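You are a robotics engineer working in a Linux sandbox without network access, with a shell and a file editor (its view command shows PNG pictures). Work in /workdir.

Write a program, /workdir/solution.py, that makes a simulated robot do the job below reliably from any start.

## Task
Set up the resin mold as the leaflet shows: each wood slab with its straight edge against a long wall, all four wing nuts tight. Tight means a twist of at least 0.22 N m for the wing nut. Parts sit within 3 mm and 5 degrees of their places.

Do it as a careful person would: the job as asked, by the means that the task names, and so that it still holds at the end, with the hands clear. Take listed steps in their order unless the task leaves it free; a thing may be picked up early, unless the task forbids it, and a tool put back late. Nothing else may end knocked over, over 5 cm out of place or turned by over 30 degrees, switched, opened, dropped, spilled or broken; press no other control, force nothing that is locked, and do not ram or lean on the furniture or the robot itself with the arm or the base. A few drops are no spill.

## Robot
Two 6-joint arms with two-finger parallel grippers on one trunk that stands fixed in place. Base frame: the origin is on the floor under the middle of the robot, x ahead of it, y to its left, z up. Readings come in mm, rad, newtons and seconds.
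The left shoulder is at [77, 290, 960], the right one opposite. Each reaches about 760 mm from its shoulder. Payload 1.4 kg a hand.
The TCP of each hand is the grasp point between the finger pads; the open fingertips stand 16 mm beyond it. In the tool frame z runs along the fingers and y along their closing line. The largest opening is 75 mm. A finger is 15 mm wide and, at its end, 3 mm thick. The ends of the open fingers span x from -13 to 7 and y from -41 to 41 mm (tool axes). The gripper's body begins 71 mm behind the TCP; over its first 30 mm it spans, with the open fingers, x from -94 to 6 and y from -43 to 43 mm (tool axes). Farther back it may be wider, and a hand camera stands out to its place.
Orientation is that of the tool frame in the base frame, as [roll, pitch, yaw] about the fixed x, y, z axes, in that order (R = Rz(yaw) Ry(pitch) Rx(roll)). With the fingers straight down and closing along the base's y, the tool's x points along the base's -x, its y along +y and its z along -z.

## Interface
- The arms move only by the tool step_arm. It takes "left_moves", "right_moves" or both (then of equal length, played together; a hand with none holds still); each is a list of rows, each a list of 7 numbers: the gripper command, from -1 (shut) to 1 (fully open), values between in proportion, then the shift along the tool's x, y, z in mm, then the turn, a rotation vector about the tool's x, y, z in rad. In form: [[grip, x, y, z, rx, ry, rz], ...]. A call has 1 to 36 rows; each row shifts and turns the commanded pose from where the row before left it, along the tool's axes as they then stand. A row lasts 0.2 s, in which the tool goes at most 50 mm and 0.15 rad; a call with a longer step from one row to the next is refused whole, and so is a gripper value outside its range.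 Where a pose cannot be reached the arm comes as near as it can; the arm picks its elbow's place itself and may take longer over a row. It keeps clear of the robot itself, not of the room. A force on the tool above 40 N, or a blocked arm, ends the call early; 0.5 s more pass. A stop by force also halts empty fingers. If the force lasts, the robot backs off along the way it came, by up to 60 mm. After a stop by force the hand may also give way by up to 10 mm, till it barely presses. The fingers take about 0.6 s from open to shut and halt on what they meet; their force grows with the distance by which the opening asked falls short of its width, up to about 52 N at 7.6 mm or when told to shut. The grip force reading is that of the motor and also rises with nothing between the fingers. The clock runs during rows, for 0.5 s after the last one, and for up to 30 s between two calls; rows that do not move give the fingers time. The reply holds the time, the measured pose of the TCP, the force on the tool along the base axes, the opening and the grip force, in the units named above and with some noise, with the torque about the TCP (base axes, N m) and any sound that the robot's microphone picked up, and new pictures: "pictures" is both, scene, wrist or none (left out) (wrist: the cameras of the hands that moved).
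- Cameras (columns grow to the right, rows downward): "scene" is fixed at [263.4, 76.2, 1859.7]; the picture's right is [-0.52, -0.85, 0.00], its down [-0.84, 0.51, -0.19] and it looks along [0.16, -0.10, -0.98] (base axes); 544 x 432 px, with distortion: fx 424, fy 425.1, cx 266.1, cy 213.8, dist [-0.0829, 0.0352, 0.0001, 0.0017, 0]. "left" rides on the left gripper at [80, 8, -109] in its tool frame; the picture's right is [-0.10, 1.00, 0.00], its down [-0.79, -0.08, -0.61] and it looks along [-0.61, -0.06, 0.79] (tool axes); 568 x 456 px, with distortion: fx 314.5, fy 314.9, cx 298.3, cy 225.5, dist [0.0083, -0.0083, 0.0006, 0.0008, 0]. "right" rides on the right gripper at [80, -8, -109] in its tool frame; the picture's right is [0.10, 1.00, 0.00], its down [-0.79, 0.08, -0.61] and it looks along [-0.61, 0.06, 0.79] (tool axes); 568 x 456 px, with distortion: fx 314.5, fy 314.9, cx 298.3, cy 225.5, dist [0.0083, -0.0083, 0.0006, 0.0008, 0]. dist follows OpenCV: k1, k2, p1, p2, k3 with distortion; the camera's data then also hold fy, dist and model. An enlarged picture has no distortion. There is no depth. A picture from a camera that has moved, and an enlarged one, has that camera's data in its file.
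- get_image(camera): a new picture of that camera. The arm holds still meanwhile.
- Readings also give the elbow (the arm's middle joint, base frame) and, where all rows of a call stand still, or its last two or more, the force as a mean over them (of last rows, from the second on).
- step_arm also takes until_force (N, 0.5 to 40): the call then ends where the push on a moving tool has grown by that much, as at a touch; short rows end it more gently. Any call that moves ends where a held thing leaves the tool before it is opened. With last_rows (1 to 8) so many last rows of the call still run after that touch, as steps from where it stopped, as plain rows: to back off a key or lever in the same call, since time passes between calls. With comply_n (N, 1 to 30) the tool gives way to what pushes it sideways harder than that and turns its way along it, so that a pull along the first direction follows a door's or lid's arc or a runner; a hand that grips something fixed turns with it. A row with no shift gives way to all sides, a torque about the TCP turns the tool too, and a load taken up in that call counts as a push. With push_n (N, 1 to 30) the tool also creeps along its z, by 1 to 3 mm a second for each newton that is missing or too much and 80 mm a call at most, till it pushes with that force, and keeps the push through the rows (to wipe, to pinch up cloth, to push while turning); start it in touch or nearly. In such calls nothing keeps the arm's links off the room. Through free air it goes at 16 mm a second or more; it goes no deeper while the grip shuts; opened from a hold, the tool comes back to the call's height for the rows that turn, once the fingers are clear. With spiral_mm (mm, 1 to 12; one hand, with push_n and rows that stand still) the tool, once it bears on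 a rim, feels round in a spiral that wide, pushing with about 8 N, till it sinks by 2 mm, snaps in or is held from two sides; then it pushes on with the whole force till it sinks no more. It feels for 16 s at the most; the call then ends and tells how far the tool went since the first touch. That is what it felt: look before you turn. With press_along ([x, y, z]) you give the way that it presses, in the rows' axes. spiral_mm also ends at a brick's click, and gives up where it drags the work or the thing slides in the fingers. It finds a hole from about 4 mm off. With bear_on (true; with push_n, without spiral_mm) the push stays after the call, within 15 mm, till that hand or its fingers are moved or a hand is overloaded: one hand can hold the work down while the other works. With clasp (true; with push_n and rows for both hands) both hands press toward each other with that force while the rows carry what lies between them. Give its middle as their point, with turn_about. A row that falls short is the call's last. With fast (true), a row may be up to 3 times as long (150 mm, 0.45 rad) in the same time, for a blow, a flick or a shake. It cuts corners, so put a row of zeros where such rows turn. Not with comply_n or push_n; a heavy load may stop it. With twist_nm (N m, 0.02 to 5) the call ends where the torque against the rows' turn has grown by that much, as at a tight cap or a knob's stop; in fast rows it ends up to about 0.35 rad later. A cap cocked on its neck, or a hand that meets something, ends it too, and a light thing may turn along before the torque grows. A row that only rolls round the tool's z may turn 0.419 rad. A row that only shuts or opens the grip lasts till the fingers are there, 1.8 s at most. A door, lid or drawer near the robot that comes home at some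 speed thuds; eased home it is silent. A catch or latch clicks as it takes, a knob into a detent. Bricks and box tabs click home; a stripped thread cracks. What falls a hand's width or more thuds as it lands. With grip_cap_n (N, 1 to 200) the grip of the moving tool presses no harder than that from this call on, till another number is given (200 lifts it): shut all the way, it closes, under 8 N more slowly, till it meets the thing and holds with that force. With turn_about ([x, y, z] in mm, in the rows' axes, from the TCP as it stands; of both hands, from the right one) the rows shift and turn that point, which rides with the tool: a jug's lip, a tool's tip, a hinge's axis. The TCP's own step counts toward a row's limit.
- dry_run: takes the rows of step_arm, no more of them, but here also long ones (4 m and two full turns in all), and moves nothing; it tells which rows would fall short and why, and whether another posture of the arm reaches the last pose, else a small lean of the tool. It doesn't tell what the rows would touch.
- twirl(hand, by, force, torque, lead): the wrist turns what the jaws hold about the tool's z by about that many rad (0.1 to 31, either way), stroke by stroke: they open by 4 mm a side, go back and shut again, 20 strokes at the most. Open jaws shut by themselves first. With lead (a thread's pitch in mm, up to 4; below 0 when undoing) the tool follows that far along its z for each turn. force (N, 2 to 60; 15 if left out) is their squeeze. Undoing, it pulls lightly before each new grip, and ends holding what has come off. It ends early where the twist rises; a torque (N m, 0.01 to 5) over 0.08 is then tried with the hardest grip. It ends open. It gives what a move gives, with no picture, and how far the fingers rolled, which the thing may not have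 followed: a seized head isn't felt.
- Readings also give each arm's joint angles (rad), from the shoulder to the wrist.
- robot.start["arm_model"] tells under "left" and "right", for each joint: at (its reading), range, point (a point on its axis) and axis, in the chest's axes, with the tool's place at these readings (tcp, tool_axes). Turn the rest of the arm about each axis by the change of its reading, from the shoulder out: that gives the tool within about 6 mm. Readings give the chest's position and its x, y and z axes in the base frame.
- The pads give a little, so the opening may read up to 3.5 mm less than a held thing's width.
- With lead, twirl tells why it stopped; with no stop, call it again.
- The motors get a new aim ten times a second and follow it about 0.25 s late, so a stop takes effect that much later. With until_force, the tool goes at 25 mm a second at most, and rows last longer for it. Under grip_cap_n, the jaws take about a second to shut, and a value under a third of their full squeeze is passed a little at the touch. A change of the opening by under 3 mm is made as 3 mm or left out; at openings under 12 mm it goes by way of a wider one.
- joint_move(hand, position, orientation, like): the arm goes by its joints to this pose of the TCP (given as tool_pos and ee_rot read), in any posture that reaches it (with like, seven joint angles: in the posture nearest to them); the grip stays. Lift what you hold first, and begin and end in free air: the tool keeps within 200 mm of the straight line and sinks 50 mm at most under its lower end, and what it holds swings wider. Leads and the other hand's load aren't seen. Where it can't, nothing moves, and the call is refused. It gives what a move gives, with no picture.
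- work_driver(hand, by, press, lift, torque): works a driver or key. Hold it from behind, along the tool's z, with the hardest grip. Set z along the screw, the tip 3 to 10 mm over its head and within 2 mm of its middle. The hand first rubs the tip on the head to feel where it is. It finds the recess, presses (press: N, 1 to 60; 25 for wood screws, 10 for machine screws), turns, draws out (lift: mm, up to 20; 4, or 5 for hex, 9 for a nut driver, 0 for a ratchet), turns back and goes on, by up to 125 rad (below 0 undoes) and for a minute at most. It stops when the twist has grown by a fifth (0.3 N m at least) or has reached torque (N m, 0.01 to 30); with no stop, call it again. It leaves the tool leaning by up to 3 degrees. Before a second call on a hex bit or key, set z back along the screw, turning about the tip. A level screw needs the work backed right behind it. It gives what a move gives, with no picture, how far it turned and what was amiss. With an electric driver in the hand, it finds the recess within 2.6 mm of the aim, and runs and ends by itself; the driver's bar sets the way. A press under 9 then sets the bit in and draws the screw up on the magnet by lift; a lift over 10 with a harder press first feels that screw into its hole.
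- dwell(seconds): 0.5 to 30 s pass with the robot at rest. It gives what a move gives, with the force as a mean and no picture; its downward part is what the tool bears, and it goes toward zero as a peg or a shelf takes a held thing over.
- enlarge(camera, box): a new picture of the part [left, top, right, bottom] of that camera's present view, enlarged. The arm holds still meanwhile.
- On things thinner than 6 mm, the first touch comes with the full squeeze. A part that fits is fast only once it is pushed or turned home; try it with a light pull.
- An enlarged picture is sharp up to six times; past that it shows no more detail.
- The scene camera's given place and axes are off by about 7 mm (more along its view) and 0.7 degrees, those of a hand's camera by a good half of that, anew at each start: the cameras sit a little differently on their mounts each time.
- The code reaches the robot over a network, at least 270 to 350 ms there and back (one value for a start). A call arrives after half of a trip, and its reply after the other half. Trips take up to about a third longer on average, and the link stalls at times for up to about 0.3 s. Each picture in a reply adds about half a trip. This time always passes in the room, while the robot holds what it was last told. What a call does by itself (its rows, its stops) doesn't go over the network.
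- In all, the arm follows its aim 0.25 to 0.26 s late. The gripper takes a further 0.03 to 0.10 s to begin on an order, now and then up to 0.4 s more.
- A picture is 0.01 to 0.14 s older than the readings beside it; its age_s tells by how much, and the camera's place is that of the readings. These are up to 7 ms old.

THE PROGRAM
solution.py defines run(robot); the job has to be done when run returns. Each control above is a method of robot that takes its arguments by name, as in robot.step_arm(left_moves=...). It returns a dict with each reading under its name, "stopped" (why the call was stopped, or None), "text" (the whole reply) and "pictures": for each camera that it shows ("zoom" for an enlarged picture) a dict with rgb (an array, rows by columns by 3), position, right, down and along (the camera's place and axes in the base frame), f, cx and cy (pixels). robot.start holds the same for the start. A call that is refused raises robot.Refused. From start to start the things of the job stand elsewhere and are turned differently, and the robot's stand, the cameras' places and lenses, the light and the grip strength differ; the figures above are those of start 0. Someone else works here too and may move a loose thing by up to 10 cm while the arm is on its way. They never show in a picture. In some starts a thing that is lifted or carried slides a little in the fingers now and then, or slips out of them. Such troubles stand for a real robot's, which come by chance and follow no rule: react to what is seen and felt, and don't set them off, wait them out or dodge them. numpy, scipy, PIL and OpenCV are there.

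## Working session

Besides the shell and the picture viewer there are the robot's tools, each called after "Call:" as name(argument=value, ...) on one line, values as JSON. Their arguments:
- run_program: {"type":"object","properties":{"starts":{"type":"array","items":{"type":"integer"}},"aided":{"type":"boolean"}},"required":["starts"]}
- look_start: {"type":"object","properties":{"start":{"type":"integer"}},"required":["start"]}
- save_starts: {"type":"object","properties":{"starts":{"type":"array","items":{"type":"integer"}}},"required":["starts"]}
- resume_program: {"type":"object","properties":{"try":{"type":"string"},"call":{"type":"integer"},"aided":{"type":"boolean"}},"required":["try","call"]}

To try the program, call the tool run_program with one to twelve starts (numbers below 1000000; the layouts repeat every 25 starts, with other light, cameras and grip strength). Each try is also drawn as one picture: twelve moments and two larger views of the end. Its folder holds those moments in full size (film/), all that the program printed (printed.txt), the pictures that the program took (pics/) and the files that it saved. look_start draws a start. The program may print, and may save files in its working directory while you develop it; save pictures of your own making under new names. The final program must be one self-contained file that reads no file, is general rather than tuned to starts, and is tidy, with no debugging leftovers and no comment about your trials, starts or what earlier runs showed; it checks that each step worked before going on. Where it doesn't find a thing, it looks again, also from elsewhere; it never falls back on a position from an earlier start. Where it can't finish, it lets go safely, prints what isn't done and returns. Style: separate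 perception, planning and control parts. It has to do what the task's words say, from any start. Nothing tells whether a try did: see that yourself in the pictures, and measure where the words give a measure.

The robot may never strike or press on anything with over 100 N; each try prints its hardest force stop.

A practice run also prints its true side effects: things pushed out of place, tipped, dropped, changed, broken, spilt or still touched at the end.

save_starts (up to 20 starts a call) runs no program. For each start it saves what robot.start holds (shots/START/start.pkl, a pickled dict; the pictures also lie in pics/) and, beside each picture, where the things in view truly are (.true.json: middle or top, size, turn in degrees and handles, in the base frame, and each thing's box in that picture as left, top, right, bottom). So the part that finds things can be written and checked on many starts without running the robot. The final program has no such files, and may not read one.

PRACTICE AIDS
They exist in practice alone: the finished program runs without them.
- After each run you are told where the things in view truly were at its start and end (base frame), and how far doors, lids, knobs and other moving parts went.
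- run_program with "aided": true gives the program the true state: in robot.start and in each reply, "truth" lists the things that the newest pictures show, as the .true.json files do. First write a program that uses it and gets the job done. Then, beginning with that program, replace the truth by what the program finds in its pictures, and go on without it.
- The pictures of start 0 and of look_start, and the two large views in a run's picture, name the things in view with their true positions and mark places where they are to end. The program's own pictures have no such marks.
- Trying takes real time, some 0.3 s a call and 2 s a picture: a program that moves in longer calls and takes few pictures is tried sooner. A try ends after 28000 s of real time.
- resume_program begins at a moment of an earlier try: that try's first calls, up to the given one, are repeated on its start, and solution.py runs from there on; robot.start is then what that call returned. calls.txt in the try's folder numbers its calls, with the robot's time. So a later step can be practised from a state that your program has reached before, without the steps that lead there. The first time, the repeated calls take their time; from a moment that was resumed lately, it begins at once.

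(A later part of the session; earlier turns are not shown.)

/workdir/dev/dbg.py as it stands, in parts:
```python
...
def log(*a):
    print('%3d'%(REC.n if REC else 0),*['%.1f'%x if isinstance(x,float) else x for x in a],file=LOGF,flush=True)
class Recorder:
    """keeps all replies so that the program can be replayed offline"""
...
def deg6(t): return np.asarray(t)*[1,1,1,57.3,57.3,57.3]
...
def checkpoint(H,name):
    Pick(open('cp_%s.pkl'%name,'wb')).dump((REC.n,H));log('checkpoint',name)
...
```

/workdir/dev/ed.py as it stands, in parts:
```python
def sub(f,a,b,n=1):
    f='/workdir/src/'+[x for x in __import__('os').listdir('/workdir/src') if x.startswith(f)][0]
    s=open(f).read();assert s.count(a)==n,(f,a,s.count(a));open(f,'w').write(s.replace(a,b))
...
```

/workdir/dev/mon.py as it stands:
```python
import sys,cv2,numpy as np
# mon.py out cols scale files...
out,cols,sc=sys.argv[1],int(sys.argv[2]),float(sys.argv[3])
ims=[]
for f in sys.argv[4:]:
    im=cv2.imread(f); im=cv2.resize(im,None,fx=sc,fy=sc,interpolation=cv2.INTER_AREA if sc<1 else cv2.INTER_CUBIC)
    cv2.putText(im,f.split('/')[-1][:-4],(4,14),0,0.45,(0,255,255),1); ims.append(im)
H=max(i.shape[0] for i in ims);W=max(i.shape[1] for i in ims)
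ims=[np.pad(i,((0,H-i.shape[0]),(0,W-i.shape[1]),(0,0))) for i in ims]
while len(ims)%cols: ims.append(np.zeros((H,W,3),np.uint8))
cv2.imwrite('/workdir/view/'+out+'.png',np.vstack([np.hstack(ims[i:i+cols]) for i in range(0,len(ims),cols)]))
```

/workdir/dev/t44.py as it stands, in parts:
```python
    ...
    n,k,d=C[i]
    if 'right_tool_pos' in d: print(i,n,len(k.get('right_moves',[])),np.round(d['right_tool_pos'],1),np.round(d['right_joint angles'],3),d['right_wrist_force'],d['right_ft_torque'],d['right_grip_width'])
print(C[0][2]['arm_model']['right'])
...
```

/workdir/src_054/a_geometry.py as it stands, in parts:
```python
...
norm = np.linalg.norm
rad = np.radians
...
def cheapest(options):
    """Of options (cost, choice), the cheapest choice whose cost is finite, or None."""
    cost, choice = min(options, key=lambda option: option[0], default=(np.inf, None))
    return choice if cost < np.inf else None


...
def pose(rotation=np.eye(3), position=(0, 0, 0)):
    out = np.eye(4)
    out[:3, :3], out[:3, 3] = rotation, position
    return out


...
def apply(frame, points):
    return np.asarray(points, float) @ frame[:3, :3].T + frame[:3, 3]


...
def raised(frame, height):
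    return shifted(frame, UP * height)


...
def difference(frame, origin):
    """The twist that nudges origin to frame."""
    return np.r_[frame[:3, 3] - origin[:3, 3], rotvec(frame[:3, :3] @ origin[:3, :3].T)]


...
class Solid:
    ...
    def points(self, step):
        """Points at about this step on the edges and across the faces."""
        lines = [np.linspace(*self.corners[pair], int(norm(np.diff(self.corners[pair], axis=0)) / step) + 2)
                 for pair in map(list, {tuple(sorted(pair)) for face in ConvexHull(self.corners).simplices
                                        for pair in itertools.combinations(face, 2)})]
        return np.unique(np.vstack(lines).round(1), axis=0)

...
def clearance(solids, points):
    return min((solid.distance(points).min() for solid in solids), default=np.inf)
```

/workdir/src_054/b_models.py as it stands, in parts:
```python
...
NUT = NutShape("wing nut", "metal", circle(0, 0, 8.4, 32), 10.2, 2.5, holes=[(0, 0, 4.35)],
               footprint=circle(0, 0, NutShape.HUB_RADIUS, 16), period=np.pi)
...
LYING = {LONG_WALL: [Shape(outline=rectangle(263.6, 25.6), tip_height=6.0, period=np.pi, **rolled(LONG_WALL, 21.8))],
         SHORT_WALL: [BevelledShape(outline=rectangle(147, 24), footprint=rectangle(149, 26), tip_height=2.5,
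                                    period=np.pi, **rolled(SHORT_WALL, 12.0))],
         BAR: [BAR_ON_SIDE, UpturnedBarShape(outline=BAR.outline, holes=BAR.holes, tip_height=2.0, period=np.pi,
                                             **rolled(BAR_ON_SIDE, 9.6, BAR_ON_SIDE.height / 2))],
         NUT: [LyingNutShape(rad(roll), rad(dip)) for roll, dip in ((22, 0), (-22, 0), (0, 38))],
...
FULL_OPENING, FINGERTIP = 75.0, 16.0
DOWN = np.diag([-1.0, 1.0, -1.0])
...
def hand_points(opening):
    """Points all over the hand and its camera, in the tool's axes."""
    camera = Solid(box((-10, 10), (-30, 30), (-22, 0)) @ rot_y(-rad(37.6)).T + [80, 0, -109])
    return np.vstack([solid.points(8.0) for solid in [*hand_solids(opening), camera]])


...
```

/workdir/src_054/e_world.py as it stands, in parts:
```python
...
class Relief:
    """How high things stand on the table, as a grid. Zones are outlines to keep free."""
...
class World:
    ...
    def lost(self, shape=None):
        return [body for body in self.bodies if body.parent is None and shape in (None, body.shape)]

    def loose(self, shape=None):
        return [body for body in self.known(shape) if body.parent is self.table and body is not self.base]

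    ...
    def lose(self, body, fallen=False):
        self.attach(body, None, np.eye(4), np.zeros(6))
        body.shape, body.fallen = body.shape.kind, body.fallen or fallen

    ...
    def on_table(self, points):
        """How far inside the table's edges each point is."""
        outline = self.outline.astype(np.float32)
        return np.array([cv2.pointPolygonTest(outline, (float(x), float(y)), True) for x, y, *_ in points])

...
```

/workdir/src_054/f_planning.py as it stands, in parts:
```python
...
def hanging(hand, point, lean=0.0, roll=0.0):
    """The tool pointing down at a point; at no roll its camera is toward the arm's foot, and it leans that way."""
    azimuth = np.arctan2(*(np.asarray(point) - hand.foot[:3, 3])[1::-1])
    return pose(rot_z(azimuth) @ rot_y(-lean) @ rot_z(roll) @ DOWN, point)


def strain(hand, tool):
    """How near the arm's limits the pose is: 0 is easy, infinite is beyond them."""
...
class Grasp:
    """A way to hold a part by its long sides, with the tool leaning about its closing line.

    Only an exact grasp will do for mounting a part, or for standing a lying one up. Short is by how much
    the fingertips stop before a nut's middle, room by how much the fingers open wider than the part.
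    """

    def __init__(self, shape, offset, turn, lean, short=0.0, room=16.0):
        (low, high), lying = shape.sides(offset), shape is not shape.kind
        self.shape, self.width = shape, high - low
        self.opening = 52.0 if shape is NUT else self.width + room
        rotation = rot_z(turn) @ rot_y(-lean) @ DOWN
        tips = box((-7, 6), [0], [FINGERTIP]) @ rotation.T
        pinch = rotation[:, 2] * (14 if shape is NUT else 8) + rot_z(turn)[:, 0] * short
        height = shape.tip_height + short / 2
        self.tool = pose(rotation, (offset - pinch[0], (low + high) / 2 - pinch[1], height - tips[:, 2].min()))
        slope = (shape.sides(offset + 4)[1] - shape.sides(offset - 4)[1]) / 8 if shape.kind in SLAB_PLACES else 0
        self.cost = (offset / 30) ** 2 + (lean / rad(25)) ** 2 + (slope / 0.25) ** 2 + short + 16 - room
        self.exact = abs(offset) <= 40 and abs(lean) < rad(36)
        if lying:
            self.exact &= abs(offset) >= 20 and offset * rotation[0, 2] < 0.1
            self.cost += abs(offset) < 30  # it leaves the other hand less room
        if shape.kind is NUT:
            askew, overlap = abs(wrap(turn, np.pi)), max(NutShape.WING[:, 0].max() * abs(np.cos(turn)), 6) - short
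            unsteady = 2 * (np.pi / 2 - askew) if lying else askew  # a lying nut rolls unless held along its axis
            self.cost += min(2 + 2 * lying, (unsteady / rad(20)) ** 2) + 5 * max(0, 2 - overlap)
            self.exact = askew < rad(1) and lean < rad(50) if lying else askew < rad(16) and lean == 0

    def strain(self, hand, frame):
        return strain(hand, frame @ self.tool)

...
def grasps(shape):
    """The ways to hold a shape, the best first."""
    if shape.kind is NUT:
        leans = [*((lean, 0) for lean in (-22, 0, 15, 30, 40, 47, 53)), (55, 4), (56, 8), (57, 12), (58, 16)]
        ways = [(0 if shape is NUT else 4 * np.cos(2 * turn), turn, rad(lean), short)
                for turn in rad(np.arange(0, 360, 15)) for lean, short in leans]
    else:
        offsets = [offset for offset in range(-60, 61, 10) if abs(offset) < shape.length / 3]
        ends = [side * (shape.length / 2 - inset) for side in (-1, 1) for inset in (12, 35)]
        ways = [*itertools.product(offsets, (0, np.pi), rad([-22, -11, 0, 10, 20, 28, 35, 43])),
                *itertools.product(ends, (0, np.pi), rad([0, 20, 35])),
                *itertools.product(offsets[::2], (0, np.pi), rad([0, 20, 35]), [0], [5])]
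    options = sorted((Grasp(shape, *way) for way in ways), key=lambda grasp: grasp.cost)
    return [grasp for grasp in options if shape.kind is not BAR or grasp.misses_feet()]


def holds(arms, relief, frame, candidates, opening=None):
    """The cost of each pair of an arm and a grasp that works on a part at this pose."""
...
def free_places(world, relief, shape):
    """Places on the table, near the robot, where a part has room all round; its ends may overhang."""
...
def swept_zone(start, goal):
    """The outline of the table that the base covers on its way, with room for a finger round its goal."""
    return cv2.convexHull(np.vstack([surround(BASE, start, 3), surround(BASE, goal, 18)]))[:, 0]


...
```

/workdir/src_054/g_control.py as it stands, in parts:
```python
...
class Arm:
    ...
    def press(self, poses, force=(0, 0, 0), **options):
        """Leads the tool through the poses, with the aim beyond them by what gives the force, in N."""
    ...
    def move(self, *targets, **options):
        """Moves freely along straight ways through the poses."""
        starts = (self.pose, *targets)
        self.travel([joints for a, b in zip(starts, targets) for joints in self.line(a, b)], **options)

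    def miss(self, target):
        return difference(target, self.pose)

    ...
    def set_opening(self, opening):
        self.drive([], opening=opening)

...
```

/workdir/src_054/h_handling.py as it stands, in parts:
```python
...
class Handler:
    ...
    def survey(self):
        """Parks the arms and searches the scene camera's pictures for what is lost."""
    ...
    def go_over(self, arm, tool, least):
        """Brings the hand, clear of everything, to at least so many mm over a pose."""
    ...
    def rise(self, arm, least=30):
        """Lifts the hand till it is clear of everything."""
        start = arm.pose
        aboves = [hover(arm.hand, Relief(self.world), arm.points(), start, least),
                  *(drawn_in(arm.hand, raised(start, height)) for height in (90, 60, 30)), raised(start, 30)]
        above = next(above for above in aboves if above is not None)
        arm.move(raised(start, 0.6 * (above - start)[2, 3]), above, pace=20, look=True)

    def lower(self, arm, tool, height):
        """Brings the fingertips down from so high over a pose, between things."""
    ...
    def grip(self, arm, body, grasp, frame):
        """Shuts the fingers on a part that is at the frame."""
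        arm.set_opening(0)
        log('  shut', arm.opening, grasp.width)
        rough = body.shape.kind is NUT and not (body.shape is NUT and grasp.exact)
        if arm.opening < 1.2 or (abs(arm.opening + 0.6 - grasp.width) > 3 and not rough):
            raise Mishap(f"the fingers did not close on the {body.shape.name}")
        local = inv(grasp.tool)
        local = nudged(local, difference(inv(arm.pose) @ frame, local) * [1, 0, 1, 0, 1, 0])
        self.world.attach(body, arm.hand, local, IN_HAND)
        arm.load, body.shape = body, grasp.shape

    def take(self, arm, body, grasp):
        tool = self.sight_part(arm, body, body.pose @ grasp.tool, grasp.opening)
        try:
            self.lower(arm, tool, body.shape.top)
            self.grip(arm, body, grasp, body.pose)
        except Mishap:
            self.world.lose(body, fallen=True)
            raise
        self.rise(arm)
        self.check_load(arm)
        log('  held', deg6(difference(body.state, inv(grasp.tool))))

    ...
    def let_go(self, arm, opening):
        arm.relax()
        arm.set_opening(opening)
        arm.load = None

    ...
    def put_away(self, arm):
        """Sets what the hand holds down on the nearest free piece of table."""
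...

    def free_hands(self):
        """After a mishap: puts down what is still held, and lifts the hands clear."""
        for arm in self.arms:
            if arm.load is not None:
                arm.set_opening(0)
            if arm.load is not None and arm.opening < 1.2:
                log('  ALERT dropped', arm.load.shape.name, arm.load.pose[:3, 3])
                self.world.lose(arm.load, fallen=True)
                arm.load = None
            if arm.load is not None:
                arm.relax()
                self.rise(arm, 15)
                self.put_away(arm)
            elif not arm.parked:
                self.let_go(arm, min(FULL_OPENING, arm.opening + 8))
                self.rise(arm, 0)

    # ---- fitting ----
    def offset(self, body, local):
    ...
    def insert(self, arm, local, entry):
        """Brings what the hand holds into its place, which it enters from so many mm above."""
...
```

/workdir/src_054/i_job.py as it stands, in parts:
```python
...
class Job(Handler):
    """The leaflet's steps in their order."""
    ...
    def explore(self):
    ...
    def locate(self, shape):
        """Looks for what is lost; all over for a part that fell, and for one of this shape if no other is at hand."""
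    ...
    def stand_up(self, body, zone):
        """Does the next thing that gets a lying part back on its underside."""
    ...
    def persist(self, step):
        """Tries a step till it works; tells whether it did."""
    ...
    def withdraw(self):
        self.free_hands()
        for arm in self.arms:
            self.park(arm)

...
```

View /workdir/view/m1.png

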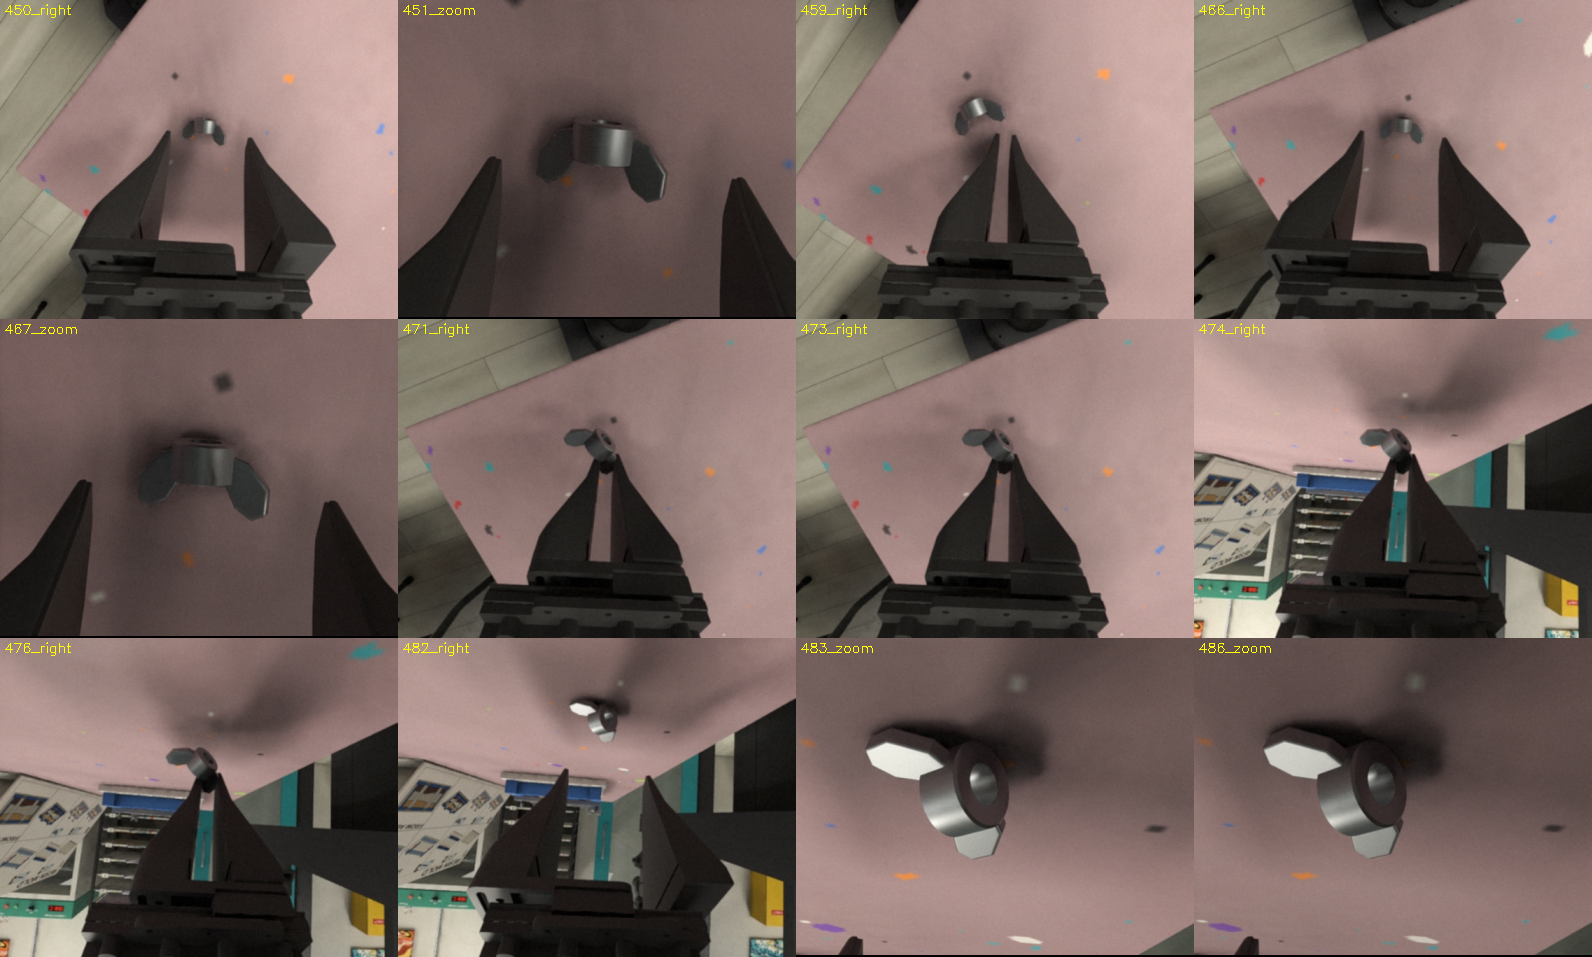

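View /workdir/view/m2.png

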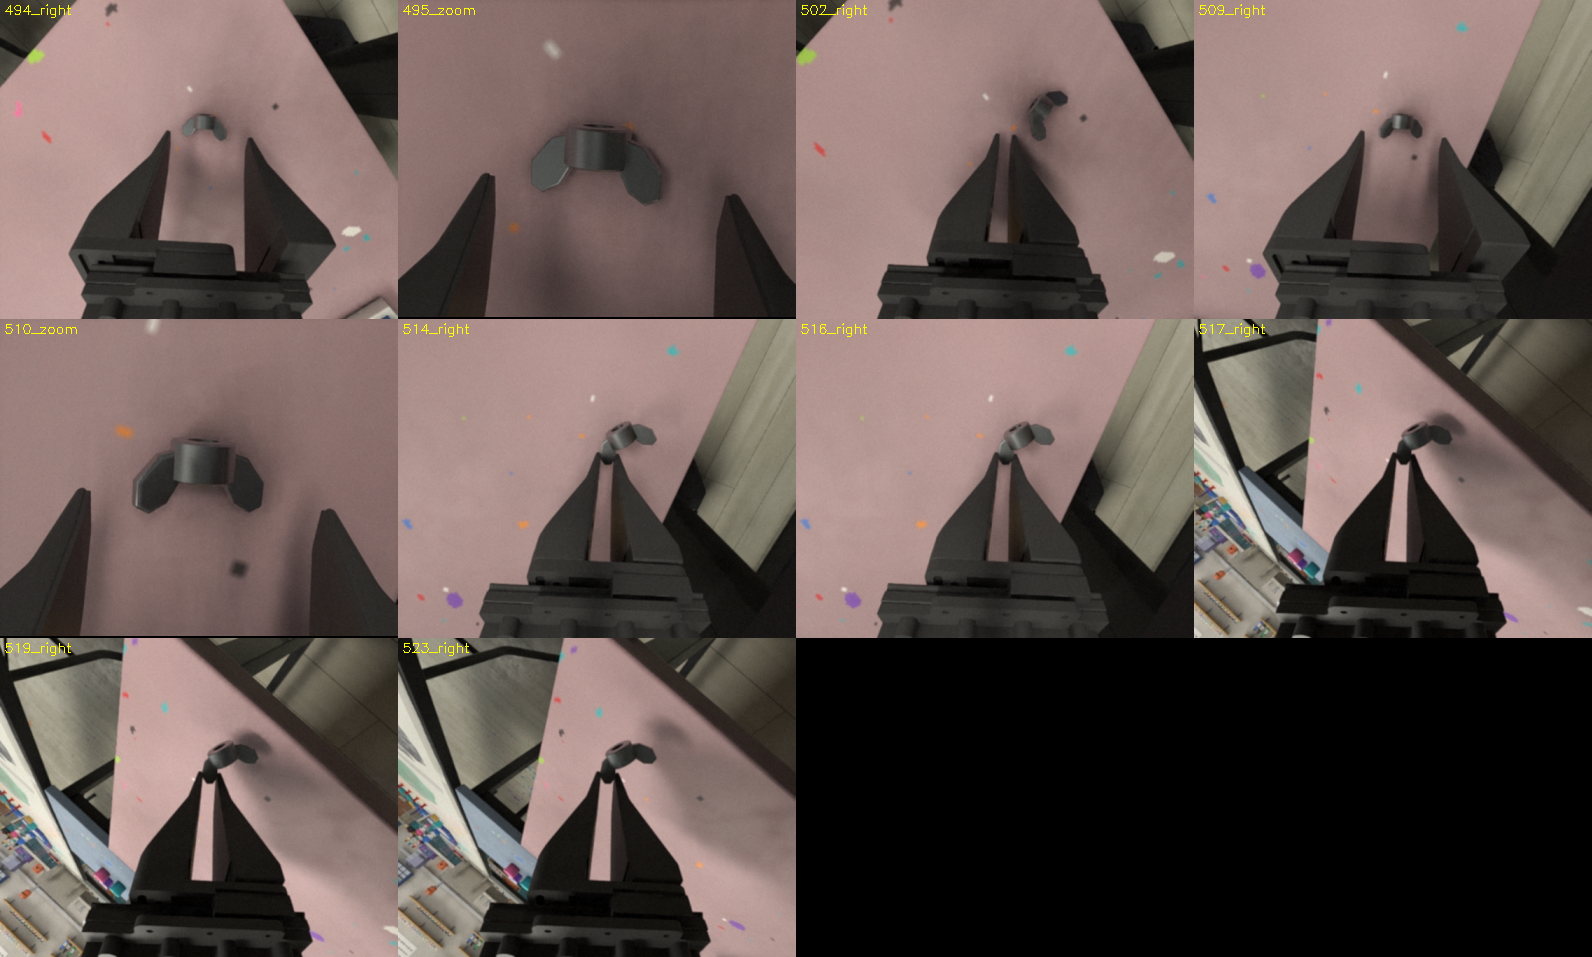

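```bash
cd /workdir; ls -t dev | head -40 | tr '\n' ' '; echo; ls runs/054_start171/pics | grep png | tr '\n' ' ' | cut -c1-2600; grep -l "tip_up\|stand_up" dev/*.py | head
```

```text
final_054.py _res.py t54.py t53.py t52.py t51.py t50.py t49.py final_048.py flip.py final.py sim.py t48.py t42.py x13.py t47.py t46.py t45.py t44.py t43.py t41.py dbg.py e1.py works2.py works.py wingfit.py nutbench.py nutset.py x12.py x11.py t19.py t18.py sum.sh t17.py t16.py x10.py x9.py t15.py t14.py x8.py 
000_left.png 000_right.png 000_scene.png 004_scene.png 005_scene.png 006_zoom.png 007_zoom.png 008_zoom.png 009_zoom.png 010_left.png 012_left.png 013_left.png 015_left.png 017_left.png 020_right.png 022_right.png 023_right.png 025_right.png 027_right.png 030_left.png 037_left.png 038_left.png 040_left.png 041_left.png 048_left.png 049_left.png 055_left.png 057_left.png 063_left.png 064_left.png 074_left.png 075_left.png 082_left.png 084_left.png 085_left.png 086_left.png 093_left.png 094_left.png 101_left.png 102_left.png 104_left.png 105_left.png 106_left.png 107_left.png 113_left.png 114_left.png 119_left.png 120_left.png 121_left.png 130_left.png 132_left.png 138_left.png 140_left.png 141_left.png 142_left.png 143_left.png 149_left.png 150_left.png 157_left.png 158_left.png 162_left.png 164_left.png 165_left.png 170_left.png 172_left.png 177_left.png 178_left.png 184_left.png 185_left.png 186_left.png 187_left.png 194_left.png 195_left.png 199_left.png 200_left.png 202_left.png 203_left.png 204_left.png 205_left.png 210_left.png 213_right.png 214_zoom.png 216_right.png 217_zoom.png 221_right.png 222_right.png 228_right.png 230_left.png 231_zoom.png 236_left.png 238_left.png 239_left.png 240_left.png 241_left.png 244_left.png 245_zoom.png 255_left.png 256_zoom.png 265_left.png 267_zoom.png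 277_left.png 278_zoom.png 284_left.png 285_zoom.png 287_right.png 288_zoom.png 294_right.png 295_right.png 299_right.png 301_scene.png 302_zoom.png 303_zoom.png 304_zoom.png 305_zoom.png 306_right.png 307_zoom.png 314_right.png 315_right.png 320_right.png 322_left.png 323_zoom.png 331_left.png 332_left.png 333_left.png 334_left.png 335_left.png 336_left.png 342_left.png 343_zoom.png 353_left.png 354_zoom.png 363_left.png 364_zoom.png 377_left.png 378_zoom.png 380_right.png 381_zoom.png 388_right.png 389_right.png 395_right.png 397_left.png 398_zoom.png 404_left.png 405_left.png 406_left.png 412_left.png 413_zoom.png 421_left.png 422_zoom.png 432_left.png 433_zoom.png 447_left.png 448_zoom.png 450_right.png 451_zoom.png 459_right.png 461_scene.png 462_zoom.png 463_zoom.png 464_zoom.png 465_zoom.png 466_right.png 467_zoom.png 471_right.png 473_right.png 474_right.png 476_right.png 482_right.png 483_zoom.png 485_right.png 486_zoom.png 489_scene.png 490_zoom.png 491_zoom.png 492_zoom.png 493_zoom.png 494_right.png 495_zoom.png 502_right.png 504_scene.png 505_zoom.png 506_zoom.png 507_zoom.png 508_zoom.png 509_right.png 510_zoom.png 514_right.png 516_right.png 517_right.png 519_right.png 523_right.png 526_right.png 529_right.png 532_right.png 536_right.png 539_right.png 
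dev/final_048.py
dev/final_054.py
dev/t49.py
dev/x12.py
```

```bash
cd /workdir; sed -n 1,60p src/b_models.py; sed -n 215,390p src/b_models.py
```

```text
# ======================================================================================
# Models of the parts
# ======================================================================================
STUD_X, STUD_Y, STUD_RADIUS, STUD_TOP = 60.0, 81.0, 4.0, 65.0
STUDS = [(sx * STUD_X, sy * STUD_Y) for sy in (-1, 1) for sx in (-1, 1)]
PLATE_TOP, WALL_HEIGHT = 15.0, 26.0
NOTCH_X, NOTCH_WIDTH, NOTCH_DEPTH = 116.0, 13.2, 5.0
FEET, FOOT_RADIUS, FOOT_HEIGHT = (-52.5, 52.5), 7.5, 8.0  # under a clamp bar
BARK = 2.2  # by how much a slab's underside is wider than its top
# An edge bounds the top face, bounds the part's hue, has its darker side inside, or none of these.
FACE_EDGE, HUE_EDGE, DARK_EDGE, ANY_EDGE = range(4)


class Shape:
    """A part as the cameras see it: a top face with holes, over a solid body.

    Its x runs along its length and its z up from its underside; fingertips grip it down to the tip height.
    A part on its side or back has a shape of its own: kind is then its usual shape, righted the one that a
    quarter turn toward that gives, and upright the pose of the righted shape in this one's axes.
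    """
    slack = 0.6  # pixels by which an edge may show off its place
    lookalike = 0.11  # by how much it must fit better than the usual shape does, to be believed

    def __init__(self, name, colour, outline, height, tip_height, holes=(), footprint=None, period=2 * np.pi,
                 righted=None, upright=np.eye(4)):
        self.name, self.colour, self.height, self.tip_height, self.period = name, colour, height, tip_height, period
        self.kind, self.righted, self.upright = righted.kind if righted else self, righted, upright
        self.outline, self.holes = np.asarray(outline, float), holes
        self.footprint = self.outline if footprint is None else footprint
        self.length, self.width = np.ptp(self.footprint, axis=0)
        self.extras = self.make_extras()
        self.solids = [Solid(prism(self.footprint, 0, height))] + self.extras
        self.top = max(solid.corners[:, 2].max() for solid in self.solids)
        self.rim, self.outward = self.make_rim()
        self.face = self.make_face()
        self.sole = at_height(along_line([*self.footprint, self.footprint[0]], 6.0)[0], 0)
        self.underside = np.vstack([self.sole, self.sole * 0.4])

    def make_extras(self):
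        """The solids that stand out of the body."""
        return []

    def make_rim(self):
        points, directions = along_line([*self.outline, self.outline[0]], 1.5)
        normals = directions[:, ::-1] * [1, -1]
        ring = circle(0, 0, 1, 28)
        for x, y, radius in self.holes:
            points, normals = np.vstack([points, ring * radius + [x, y]]), np.vstack([normals, -ring])
        return at_height(points, self.height), at_height(normals, 0)

    def make_face(self):
        step = max(1.2, np.sqrt(self.length * self.width / 250))
        xs, ys = (np.arange(-size / 2 + step / 2, size / 2, step) for size in (self.length, self.width))
        contour = self.outline.astype(np.float32)
        inside = [(x, y) for x in xs for y in ys
                  if cv2.pointPolygonTest(contour, (x, y), True) > 1.0
                  and all(np.hypot(x - hx, y - hy) > r + 1.0 for hx, hy, r in self.holes)]
        return at_height(inside, self.height)

    def sides(self, x):
        xs, _, heights = apply(self.upright, at_height(self.kind.footprint[2:], 0)).T
        points[:, 2] = np.interp(points[:, 0], xs, heights) - BARK * (points[:, 1] / self.width + 0.5)
        return points, outward

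    def edges(self, eye):
        directions = np.roll(self.rim, -1, axis=0) - self.rim
        near = ((eye - self.rim) * self.outward).sum(axis=1, keepdims=True) > 0
        points = np.where(near, self.rim * [1, 1, 0], self.rim)
        directions = np.where(near, np.cross(UP, self.outward), directions / norm(directions, axis=1, keepdims=True))
        return points, directions, self.outward, np.full(len(points), ANY_EDGE)


class UpturnedSlabShape(Shape):
    """A slab that lies with its top down."""

    lookalike = 0.02

    def __init__(self, edgewise):
        slab = edgewise.kind
        super().__init__(outline=slab.footprint[::-1] * [-1, 1], tip_height=slab.tip_height,
                         **rolled(edgewise, slab.height, slab.width / 2))


def rolled(shape, width, middle=WALL_HEIGHT / 2):
    """The arguments for a long shape of this width that is rolled onto its side, with y = 0 at this height of it."""
    return dict(name=shape.name, colour=shape.kind.colour, height=width, righted=shape,
                upright=pose(rot_x(-np.pi / 2), (0, -middle, width / 2)))


def long_wall_outline():
    near, far, inner = NOTCH_X - NOTCH_WIDTH / 2, NOTCH_X + NOTCH_WIDTH / 2, 10.8 - NOTCH_DEPTH
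    half = [(131.8, 10.8), (far, 10.8), (far, inner), (near, inner), (near, 10.8)]
    return [(-131.8, -10.8), (131.8, -10.8)] + half + [(-x, y) for x, y in half[::-1]]


def slab_shape(name, widths):
    """A slab from its widths at even steps; the straight edge is on its -y side."""
    xs, edge = np.linspace(108.2, -108.2, len(widths)), -(max(widths) + BARK) / 2
    wavy = np.c_[xs, edge + np.array(widths[::-1])]
    straight = [(-108.2, edge), (108.2, edge)]
    return Shape(name + " slab", name, np.vstack([straight, wavy]), 18.0, 3.5,
                 footprint=np.vstack([straight, wavy + [0, BARK]]))


BASE = BaseShape("mold base", "white", rectangle(279.3, 199.3), PLATE_TOP - 0.3, None, period=np.pi)
LONG_WALL = Shape("long wall", "blue", long_wall_outline(), WALL_HEIGHT, 6.0,
                  holes=[(-STUD_X, 0, 4.4), (STUD_X, 0, 4.4)])
SHORT_WALL = BevelledShape("short wall", "blue", rectangle(147, 10), WALL_HEIGHT, 7.0, footprint=rectangle(149, 12),
                           period=np.pi)
WALNUT = slab_shape("walnut", [32.1, 30.9, 30.7, 31.8, 32.7, 33.4, 33.6, 34.1, 34.7, 36.6, 39.8, 43.0,
                               45.4, 46.2, 45.3, 43.3, 41.2, 39.8, 39.0, 38.3, 37.0, 35.4])
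MAPLE = slab_shape("maple", [33.0, 36.4, 40.3, 43.0, 44.3, 44.4, 43.5, 42.7, 42.3, 42.2, 41.9, 40.8,
                             38.3, 34.8, 31.6, 29.8, 29.3, 30.4, 32.4, 34.2, 35.3, 35.8])
BAR = Shape("clamp bar", "metal", rectangle(189.7, 23.6), 17.5, 6.0,
            holes=[(-STUD_Y, 0, 4.65), (STUD_Y, 0, 4.65)], period=np.pi)
NUT = NutShape("wing nut", "metal", circle(0, 0, 8.4, 32), 10.2, 2.5, holes=[(0, 0, 4.35)],
               footprint=circle(0, 0, NutShape.HUB_RADIUS, 16), period=np.pi)
BAR_ON_SIDE = LyingBarShape(outline=rectangle(189.7, 9.6), tip_height=8.0, **rolled(BAR, 23.8))
LYING = {LONG_WALL: [Shape(outline=rectangle(263.6, 25.6), tip_height=6.0, period=np.pi, **rolled(LONG_WALL, 21.8))],
         SHORT_WALL: [BevelledShape(outline=rectangle(147, 24), footprint=rectangle(149, 26), tip_height=2.5,
                                    period=np.pi, **rolled(SHORT_WALL, 12.0))],
         BAR: [BAR_ON_SIDE, UpturnedBarShape(outline=BAR.outline, holes=BAR.holes, tip_height=2.0, period=np.pi,
                                             **rolled(BAR_ON_SIDE, 9.6, BAR_ON_SIDE.height / 2))],
         NUT: [LyingNutShape(rad(roll), rad(dip)) for roll, dip in ((22, 0), (-22, 0), (0, 38))],
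         **{shape.kind: [shape, UpturnedSlabShape(shape)] for shape in map(EdgewiseSlabShape, (WALNUT, MAPLE))}}
LEAFLET_WIDTH, LEAFLET_HEIGHT, LEAFLET_DEPTH, LEAFLET_SLOPE = 420.0, 265.0, 200.0, 0.53
KIT = {BASE: 1, LONG_WALL: 2, SHORT_WALL: 2, MAPLE: 1, WALNUT: 1, BAR: 2, NUT: 4}

# Where the leaflet puts each part, in the base's axes: x to the robot's right, y away from it.
INNER_FACE, SLAB_TOP = STUD_Y - LONG_WALL.width / 2, PLATE_TOP + WALNUT.height
BAR_TOP = SLAB_TOP + BAR.height
NEAR_WALL, FAR_WALL = flat(0, -STUD_Y, PLATE_TOP), flat(0, STUD_Y, PLATE_TOP, np.pi)
SHORT_WALL_PLACES = [flat(side * NOTCH_X, 0, PLATE_TOP, np.pi / 2) for side in (-1, 1)]
SLAB_PLACES = {WALNUT: flat(0, WALNUT.width / 2 - INNER_FACE, PLATE_TOP),
               MAPLE: flat(0, INNER_FACE - MAPLE.width / 2, PLATE_TOP, np.pi)}
BAR_PLACES = [flat(side * STUD_X, 0, SLAB_TOP, np.pi / 2) for side in (-1, 1)]
NUT_PLACES = [flat(x, y, BAR_TOP) for x, y in STUDS]


# ======================================================================================
# Models of the hand and the arm
# ======================================================================================
SIDE = {"left": 1, "right": -1}
FULL_OPENING, FINGERTIP = 75.0, 16.0
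DOWN = np.diag([-1.0, 1.0, -1.0])
UPPER_ARM, FOREARM, WRIST = 264.0, np.array([-60.0, 0.0, 245.0]), 74.0
TOOL = np.array([44.0, 0.0, 166.3])  # from the wrist's centre to the TCP, in the tool's axes
# The joints: azimuth, shoulder, elbow, wrist pitch, wrist tilt, roll.
JOINT_LIMITS = np.array([[-2.5, -1.5, 0.3, -1.536, -1.53, -2.06], [2.5, 2.06, 3.05, 1.536, 1.53, 2.06]])


class FingerShape:
    """The outline of a fingertip, in the tool's axes with the pad at y = 0."""
    colour = "black"
    solids, face, slack = [], None, 0.6

    def __init__(self, side):
        self.name, mirror = "finger", [1, side, 1]
        lines = [([(4, 0, 16), (-6, 0, 16), (-9.5, 0, 12)], (0, -1, 0)),
                 ([(6, 0.7, 15.9), (6, 2.0, 15.9)], (1, 0, 1)),
                 ([(6, 2.7, 14.8), (6, 6.3, -4)], (0, 1, 0))]
        self.sets = []
        for corners, outward in lines:
            points, directions = along_line(np.array(corners) * mirror, 0.7)
            self.sets.append((points, directions, np.tile(np.array(outward) * mirror, (len(points), 1)),
                              np.full(len(points), DARK_EDGE)))

    def edges(self, _eye):
        return joined(*self.sets)


@functools.cache
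def hand_solids(opening):
    """The fingers, the gripper's body and the camera, in the tool's axes."""
    sections = [box((-7, 6), (0, 3), [FINGERTIP]), box((-30, 7), (0, 8), [-9]), box((-58, 8), (0, 19), [-33]),
                box((-100, 9), (0, 28), (-46, -64))]
    solids = [Solid(np.vstack(pair) * [1, side, 1] + [0, side * opening / 2, 0])
              for side in (-1, 1) for pair in zip(sections, sections[1:])]
    return solids + [Solid(box((-94, 9), (-43, 43), (-64, -80))), Solid(box((-76, -12), (-32, 32), (-80, -200)))]


@functools.cache
def hand_points(opening):
    """Points all over the hand and its camera, in the tool's axes."""
    camera = Solid(box((-10, 10), (-30, 30), (-22, 0)) @ rot_y(-rad(37.6)).T + [80, 0, -109])
    return np.vstack([solid.points(8.0) for solid in [*hand_solids(opening), camera]])


def arm_chain(joints):
    """A point on each joint's axis, the axes and the tool's pose, from the arm's foot."""
    azimuth, shoulder, elbow, pitch, tilt, roll = joints
    swing = rot_z(azimuth)
    upper, fore, hand = (swing @ rot_y(angle) for angle in np.cumsum([shoulder, elbow, pitch]))
    points = np.cumsum([np.zeros(3), swing[:, 0] * 20, upper[:, 2] * UPPER_ARM, fore @ FOREARM, hand[:, 2] * WRIST,
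                        np.zeros(3)], axis=0)
    wrist = hand @ rot_y(-np.pi)
    rotation = wrist @ rot_x(tilt) @ rot_z(roll) @ DOWN
    axes = np.array([UP, swing[:, 1], swing[:, 1], swing[:, 1], wrist[:, 0], -rotation[:, 2]])
    return points, axes, pose(rotation, points[-1] + rotation @ TOOL)


def arm_joints(tool):
    """The joints for a pose from the arm's foot, and the distance from the shoulder to the wrist."""
    centre = tool[:3, 3] - tool[:3, :3] @ TOOL
    azimuth = np.arctan2(centre[1], centre[0])
    hand = rot_z(-azimuth) @ tool[:3, :3] @ DOWN
    pitch = np.arctan2(hand[0, 2], hand[2, 2]) + np.pi
    out, up = np.hypot(*centre[:2]) - 20 - WRIST * np.sin(pitch), centre[2] - WRIST * np.cos(pitch)
    stretch, fore = np.hypot(out, up), norm(FOREARM)
    bend = np.arccos(np.clip((stretch ** 2 - UPPER_ARM ** 2 - fore ** 2) / (2 * UPPER_ARM * fore), -1, 1))
    shoulder = np.arctan2(out, up) - np.arctan2(fore * np.sin(bend), UPPER_ARM + fore * np.cos(bend))
    elbow = bend + np.arctan2(-FOREARM[0], FOREARM[2])
    tilt, roll = np.arcsin(np.clip(-hand[1, 2], -1, 1)), np.arctan2(hand[1, 0], hand[1, 1])
    return np.array([azimuth, shoulder, elbow, pitch - shoulder - elbow, tilt, roll]), stretch


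def bent(joints, least):
    """The joints with the elbow bent by at least so much; a straight arm is not under control."""
    return joints + max(0, least - joints[2]) * np.array([0, -0.49, 1, -0.51, 0, 0])


def weight_torques(joints):
    """About what the arm's own weight puts on each joint, in N m."""
    points, axes, tool = arm_chain(joints)
    masses = [(points[1:3].mean(axis=0), 1.0, 1), (points[2:4].mean(axis=0), 0.8, 2), (points[4], 0.4, 3),
              (apply(tool, (-44, 0, -100)), 0.7, 5)]
    torques = np.zeros(6)
    for centre, kilograms, last_joint in masses:
        arms = centre - points[:last_joint + 1]
        torques[:last_joint + 1] += 9.81e-3 * kilograms * (
            arms[:, 0] * axes[:last_joint + 1, 1] - arms[:, 1] * axes[:last_joint + 1, 0])
    return torques
```

```bash
cd /workdir; P=runs/054_start171/pics; python dev/mon.py m1 4 0.7 $P/{213_right,214_zoom,216_right,217_zoom,287_right,288_zoom,294_right,295_right,299_right,306_right,307_zoom,314_right}.png; cat dev/x12.py | head -80; cat dev/t49.py | head -60
```

```text
# stand up everything that lies, from a resumed state
class Fresh:
    def __init__(s,robot):
        s.r=robot;row=[[1,0,0,0,0,0,0]];s.start=robot.step_arm(left_moves=row,right_moves=row,pictures='both');s.Refused=robot.Refused
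    def __getattr__(s,n): return getattr(s.r,n)
def run(robot):
    J=Job(Recorder(Fresh(robot)));W=J.world
    for b in W.bodies[1:]: b.fallen=True
    J.explore()
    def step():
        for _ in range(4):
            if W.lost(): J.survey()
            lying=[b for b in W.loose(kind) if b.shape is not kind]
            print(kind.name,len(lying),'lying',len(W.lost(kind)),'lost');checkpoint(J,'s%d'%REC.n)
            if not lying: return
            J.stand_up(lying[0],swept_zone(J.base.pose,J.berth()))
    for kind in (SHORT_WALL,NUT,LONG_WALL,BAR): J.persist(step)
    J.withdraw()
exec(open('/workdir/dev/cp.py').read())
log=lambda *a:None
class Stop(Exception): pass
J=replay('050_start159','c445',441);W=J.world
def look(arm,doubts=None,wide=False,close_up=None):
    global S
    S=Handler.look(J,arm,doubts,wide,close_up);raise Stop
J.look=look
nut=W.loose(NUT)[0]
try: J.stand_up(nut,swept_zone(J.base.pose,J.berth()))
except Stop: pass
print(nut.seen,nut.support,deg6(difference(nut.state,np.eye(4))))
ims=[marks(W,S,S.views[1],3,[nut])[400:1150,450:1300]]
W.belief.loosen(nut,spread([1,1,2],[8,8,4]));W.refine(S,(4,2.5,2.5))
print(nut.seen,nut.support,deg6(difference(nut.state,np.eye(4))))
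ims.append(marks(W,S,S.views[1],3,[nut])[400:1150,450:1300])
cv2.imwrite('/workdir/view/n1.png',np.hstack(ims)[:,:,::-1])
```

View /workdir/view/m1.png

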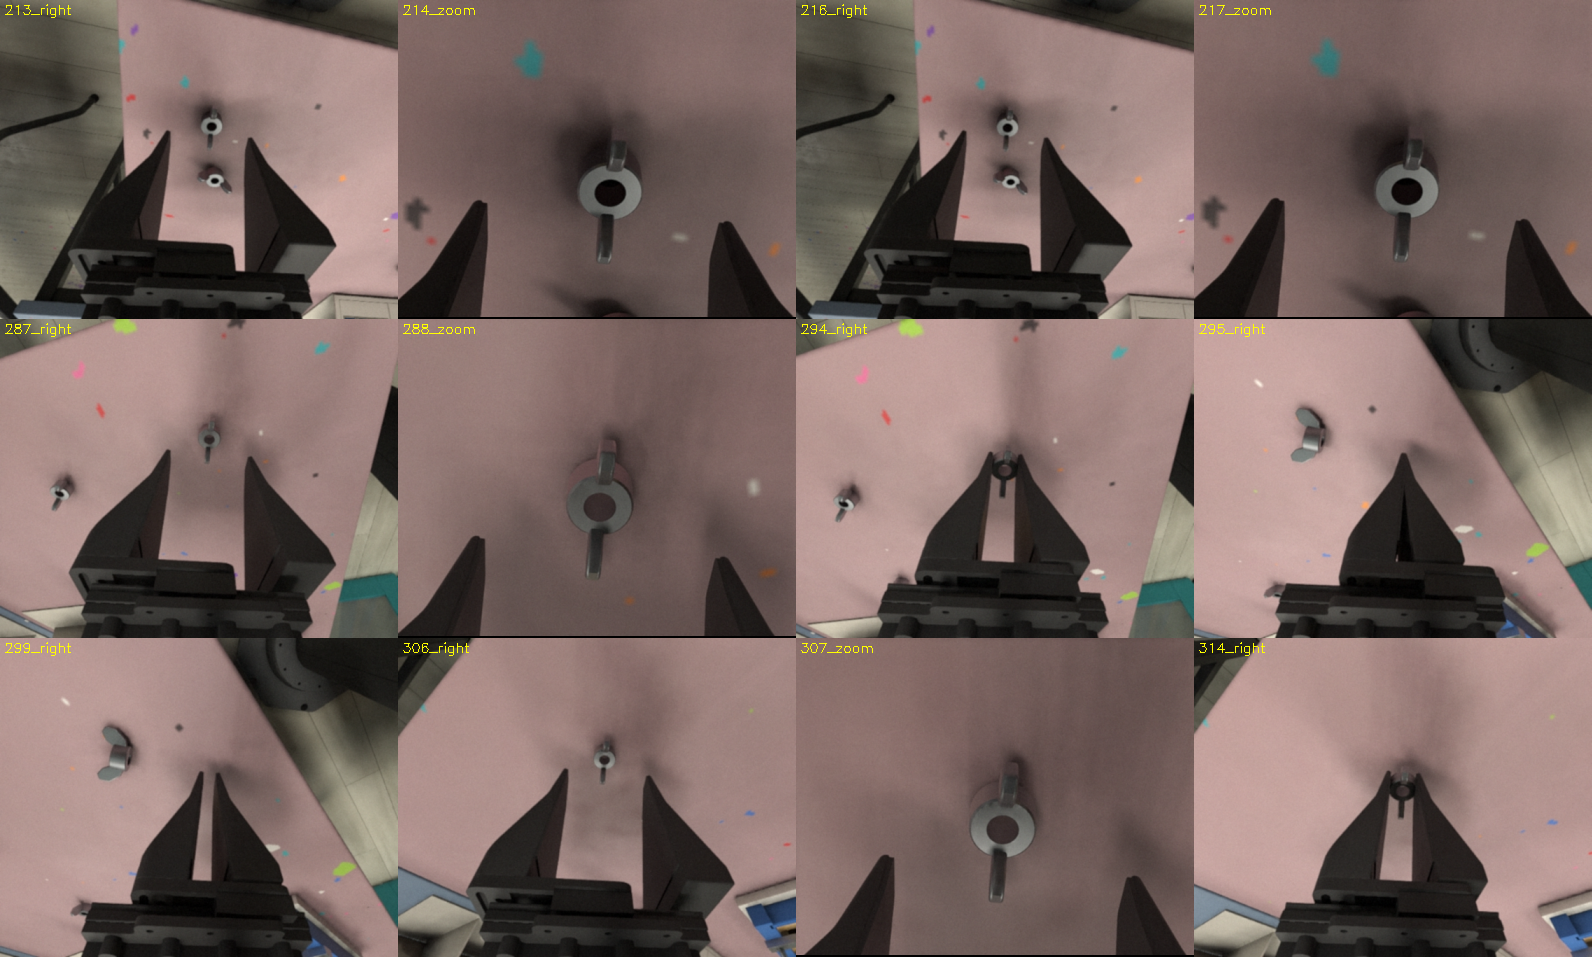

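```bash
cd /workdir; python - <<'E'
import sys; sys.path.insert(0,'dev')
from ed import *
sub('f_',"4 * np.cos(2 * turn), turn","2.5 * np.cos(2 * turn) - 1.5, turn")
sub('h_',"""        arm.set_opening(0)
        log('  shut', arm.opening, grasp.width)
        rough = body.shape.kind is NUT and not (body.shape is NUT and grasp.exact)
        if arm.opening < 1.2 or (abs(arm.opening + 0.6 - grasp.width) > 3 and not rough):
""","""        arm.set_opening(0)
        log('  shut', arm.opening, grasp.width, deg6(arm.miss(frame @ grasp.tool)), deg6(difference(grasp.tool, pose(DOWN))))
        if not grasp.spans[0] < arm.opening < grasp.spans[1]:
""")
sub('f_',"""        self.exact = abs(offset) <= 40 and abs(lean) < rad(36)
""","""        self.exact, self.spans = abs(offset) <= 40 and abs(lean) < rad(36), (self.width - 3.6, self.width + 2.4)
""")
sub('f_',"""            self.exact = askew < rad(1) and lean < rad(50) if lying else askew < rad(16) and lean == 0
""","""            self.exact = askew < rad(1) and lean < rad(50) if lying else askew < rad(16) and lean == 0
            if lying or not self.exact:
                self.spans = (14 if self.exact else 1.2, self.opening)
""")
sub('f_',"""    the fingertips stop before a nut's middle, room by how much the fingers open wider than the part.
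""","""    the fingertips stop before a nut's middle, room by how much the fingers open wider than the part.
    Fingers that have shut on the part as they should stand apart by something between the spans.
""")
sub('h_',"""            self.lower(arm, tool, body.shape.top)
            self.grip(arm, body, grasp, body.pose)
""","""            self.lower(arm, tool, body.shape.top)
            if body.shape in LYING[NUT] and grasp.exact:
                arm.press([tool], (0, 0, -2.5), pace=4)  # one wing is so low that the fingertips must touch the table
            self.grip(arm, body, grasp, body.pose)
""")
sub('h_',"""    def free_hands(self):
""",'''    def shed(self, arm):
        """Lets go, just over the free table, of a part that could not be set down on its underside."""
        body, relief = arm.load, Relief(self.world)
        tools = [place @ grasps(body.shape)[0].tool for place in free_places(self.world, relief, body.shape)]
        tool = cheapest((strain(arm.hand, tool) + norm((tool - arm.pose)[:3, 3]) / 100
                         - min(self.world.on_table([tool[:3, 3]])[0], 120) / 30, tool) for tool in tools)
        tool = raised(tool, 8 - relief.clearance(apply(tool, arm.points()), 4))
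        self.go_over(arm, tool, 20)
        arm.move(tool, pace=10)
        self.let_go(arm, FULL_OPENING)
        self.world.lose(body, fallen=True)
        self.rise(arm, 50)

    def free_hands(self):
''')
sub('h_',"""                self.rise(arm, 15)
                self.put_away(arm)
""","""                self.rise(arm, 15)
                try:
                    self.put_away(arm)
                finally:
                    if arm.load is not None:
                        self.shed(arm)
""")
E
cat > dev/x14.py <<'E'
# drop a nut from a tilted hand, then stand it up; again and again
def run(robot):
    J=Job(Recorder(robot));W=J.world;rng=np.random.default_rng(int(abs(robot.start['right_tool_pos'][0])*10))
    J.explore();arm=J.arms[1]
    def state(b): return 'lost' if b.parent is None else 'up' if b.shape is NUT else 'L%d'%LYING[NUT].index(b.shape)
    def topple():
        if W.lost(): J.survey()
        c=[(v,(b,h)) for b in W.loose(NUT) if b.shape is NUT for h,v in holds([arm],Relief(W),b.pose,[g for g in grasps(NUT) if g.exact]).items()]
        b,(a,g)=cheapest(c);J.take(arm,b,g)
        P=[p for p in free_places(W,Relief(W),NUT) if W.on_table([p[:3,3]])[0]>70 and Relief(W).clearance(apply(p,NUT.underside),55)>-1]
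        T=[hanging(arm.hand,p[:3,3]+[0,0,62],rad(62),rad(r)) for p in P[::8] for r in (-90,90)]
        T=[t for t in T if strain(arm.hand,t)<1 and Relief(W).clearance(apply(t,hand_points(60)),6)>6]
        t=T[rng.integers(len(T))];J.go_over(arm,t,0);arm.move(t,pace=15);J.let_go(arm,60);W.lose(b,fallen=True);J.rise(arm,50)
    def right():
        for _ in range(8):
            J.locate(NUT);lying=[b for b in W.loose(NUT) if b.shape is not NUT]
            log('STATE',[state(b) for b in W.bodies if b.shape.kind is NUT]);checkpoint(J,'s%d'%REC.n)
            if not lying: return
            J.stand_up(lying[0],swept_zone(J.base.pose,J.base.pose))
    for cycle in range(5):
        log('CYCLE',cycle)
        if not J.persist(topple): break
        n=REC.n;ok=J.persist(right);print(cycle,ok,REC.n-n,[state(b) for b in W.bodies if b.shape.kind is NUT])
    J.withdraw()
E
grep -n "def cheapest" -A5 src/a_geometry.py; python dev/mk.py dbg.py x14.py
```

```text
24:def cheapest(options):
25-    """Of options (cost, choice), the cheapest choice whose cost is finite, or None."""
26-    cost, choice = min(options, key=lambda option: option[0], default=(np.inf, None))
27-    return choice if cost < np.inf else None
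28-
29-
```

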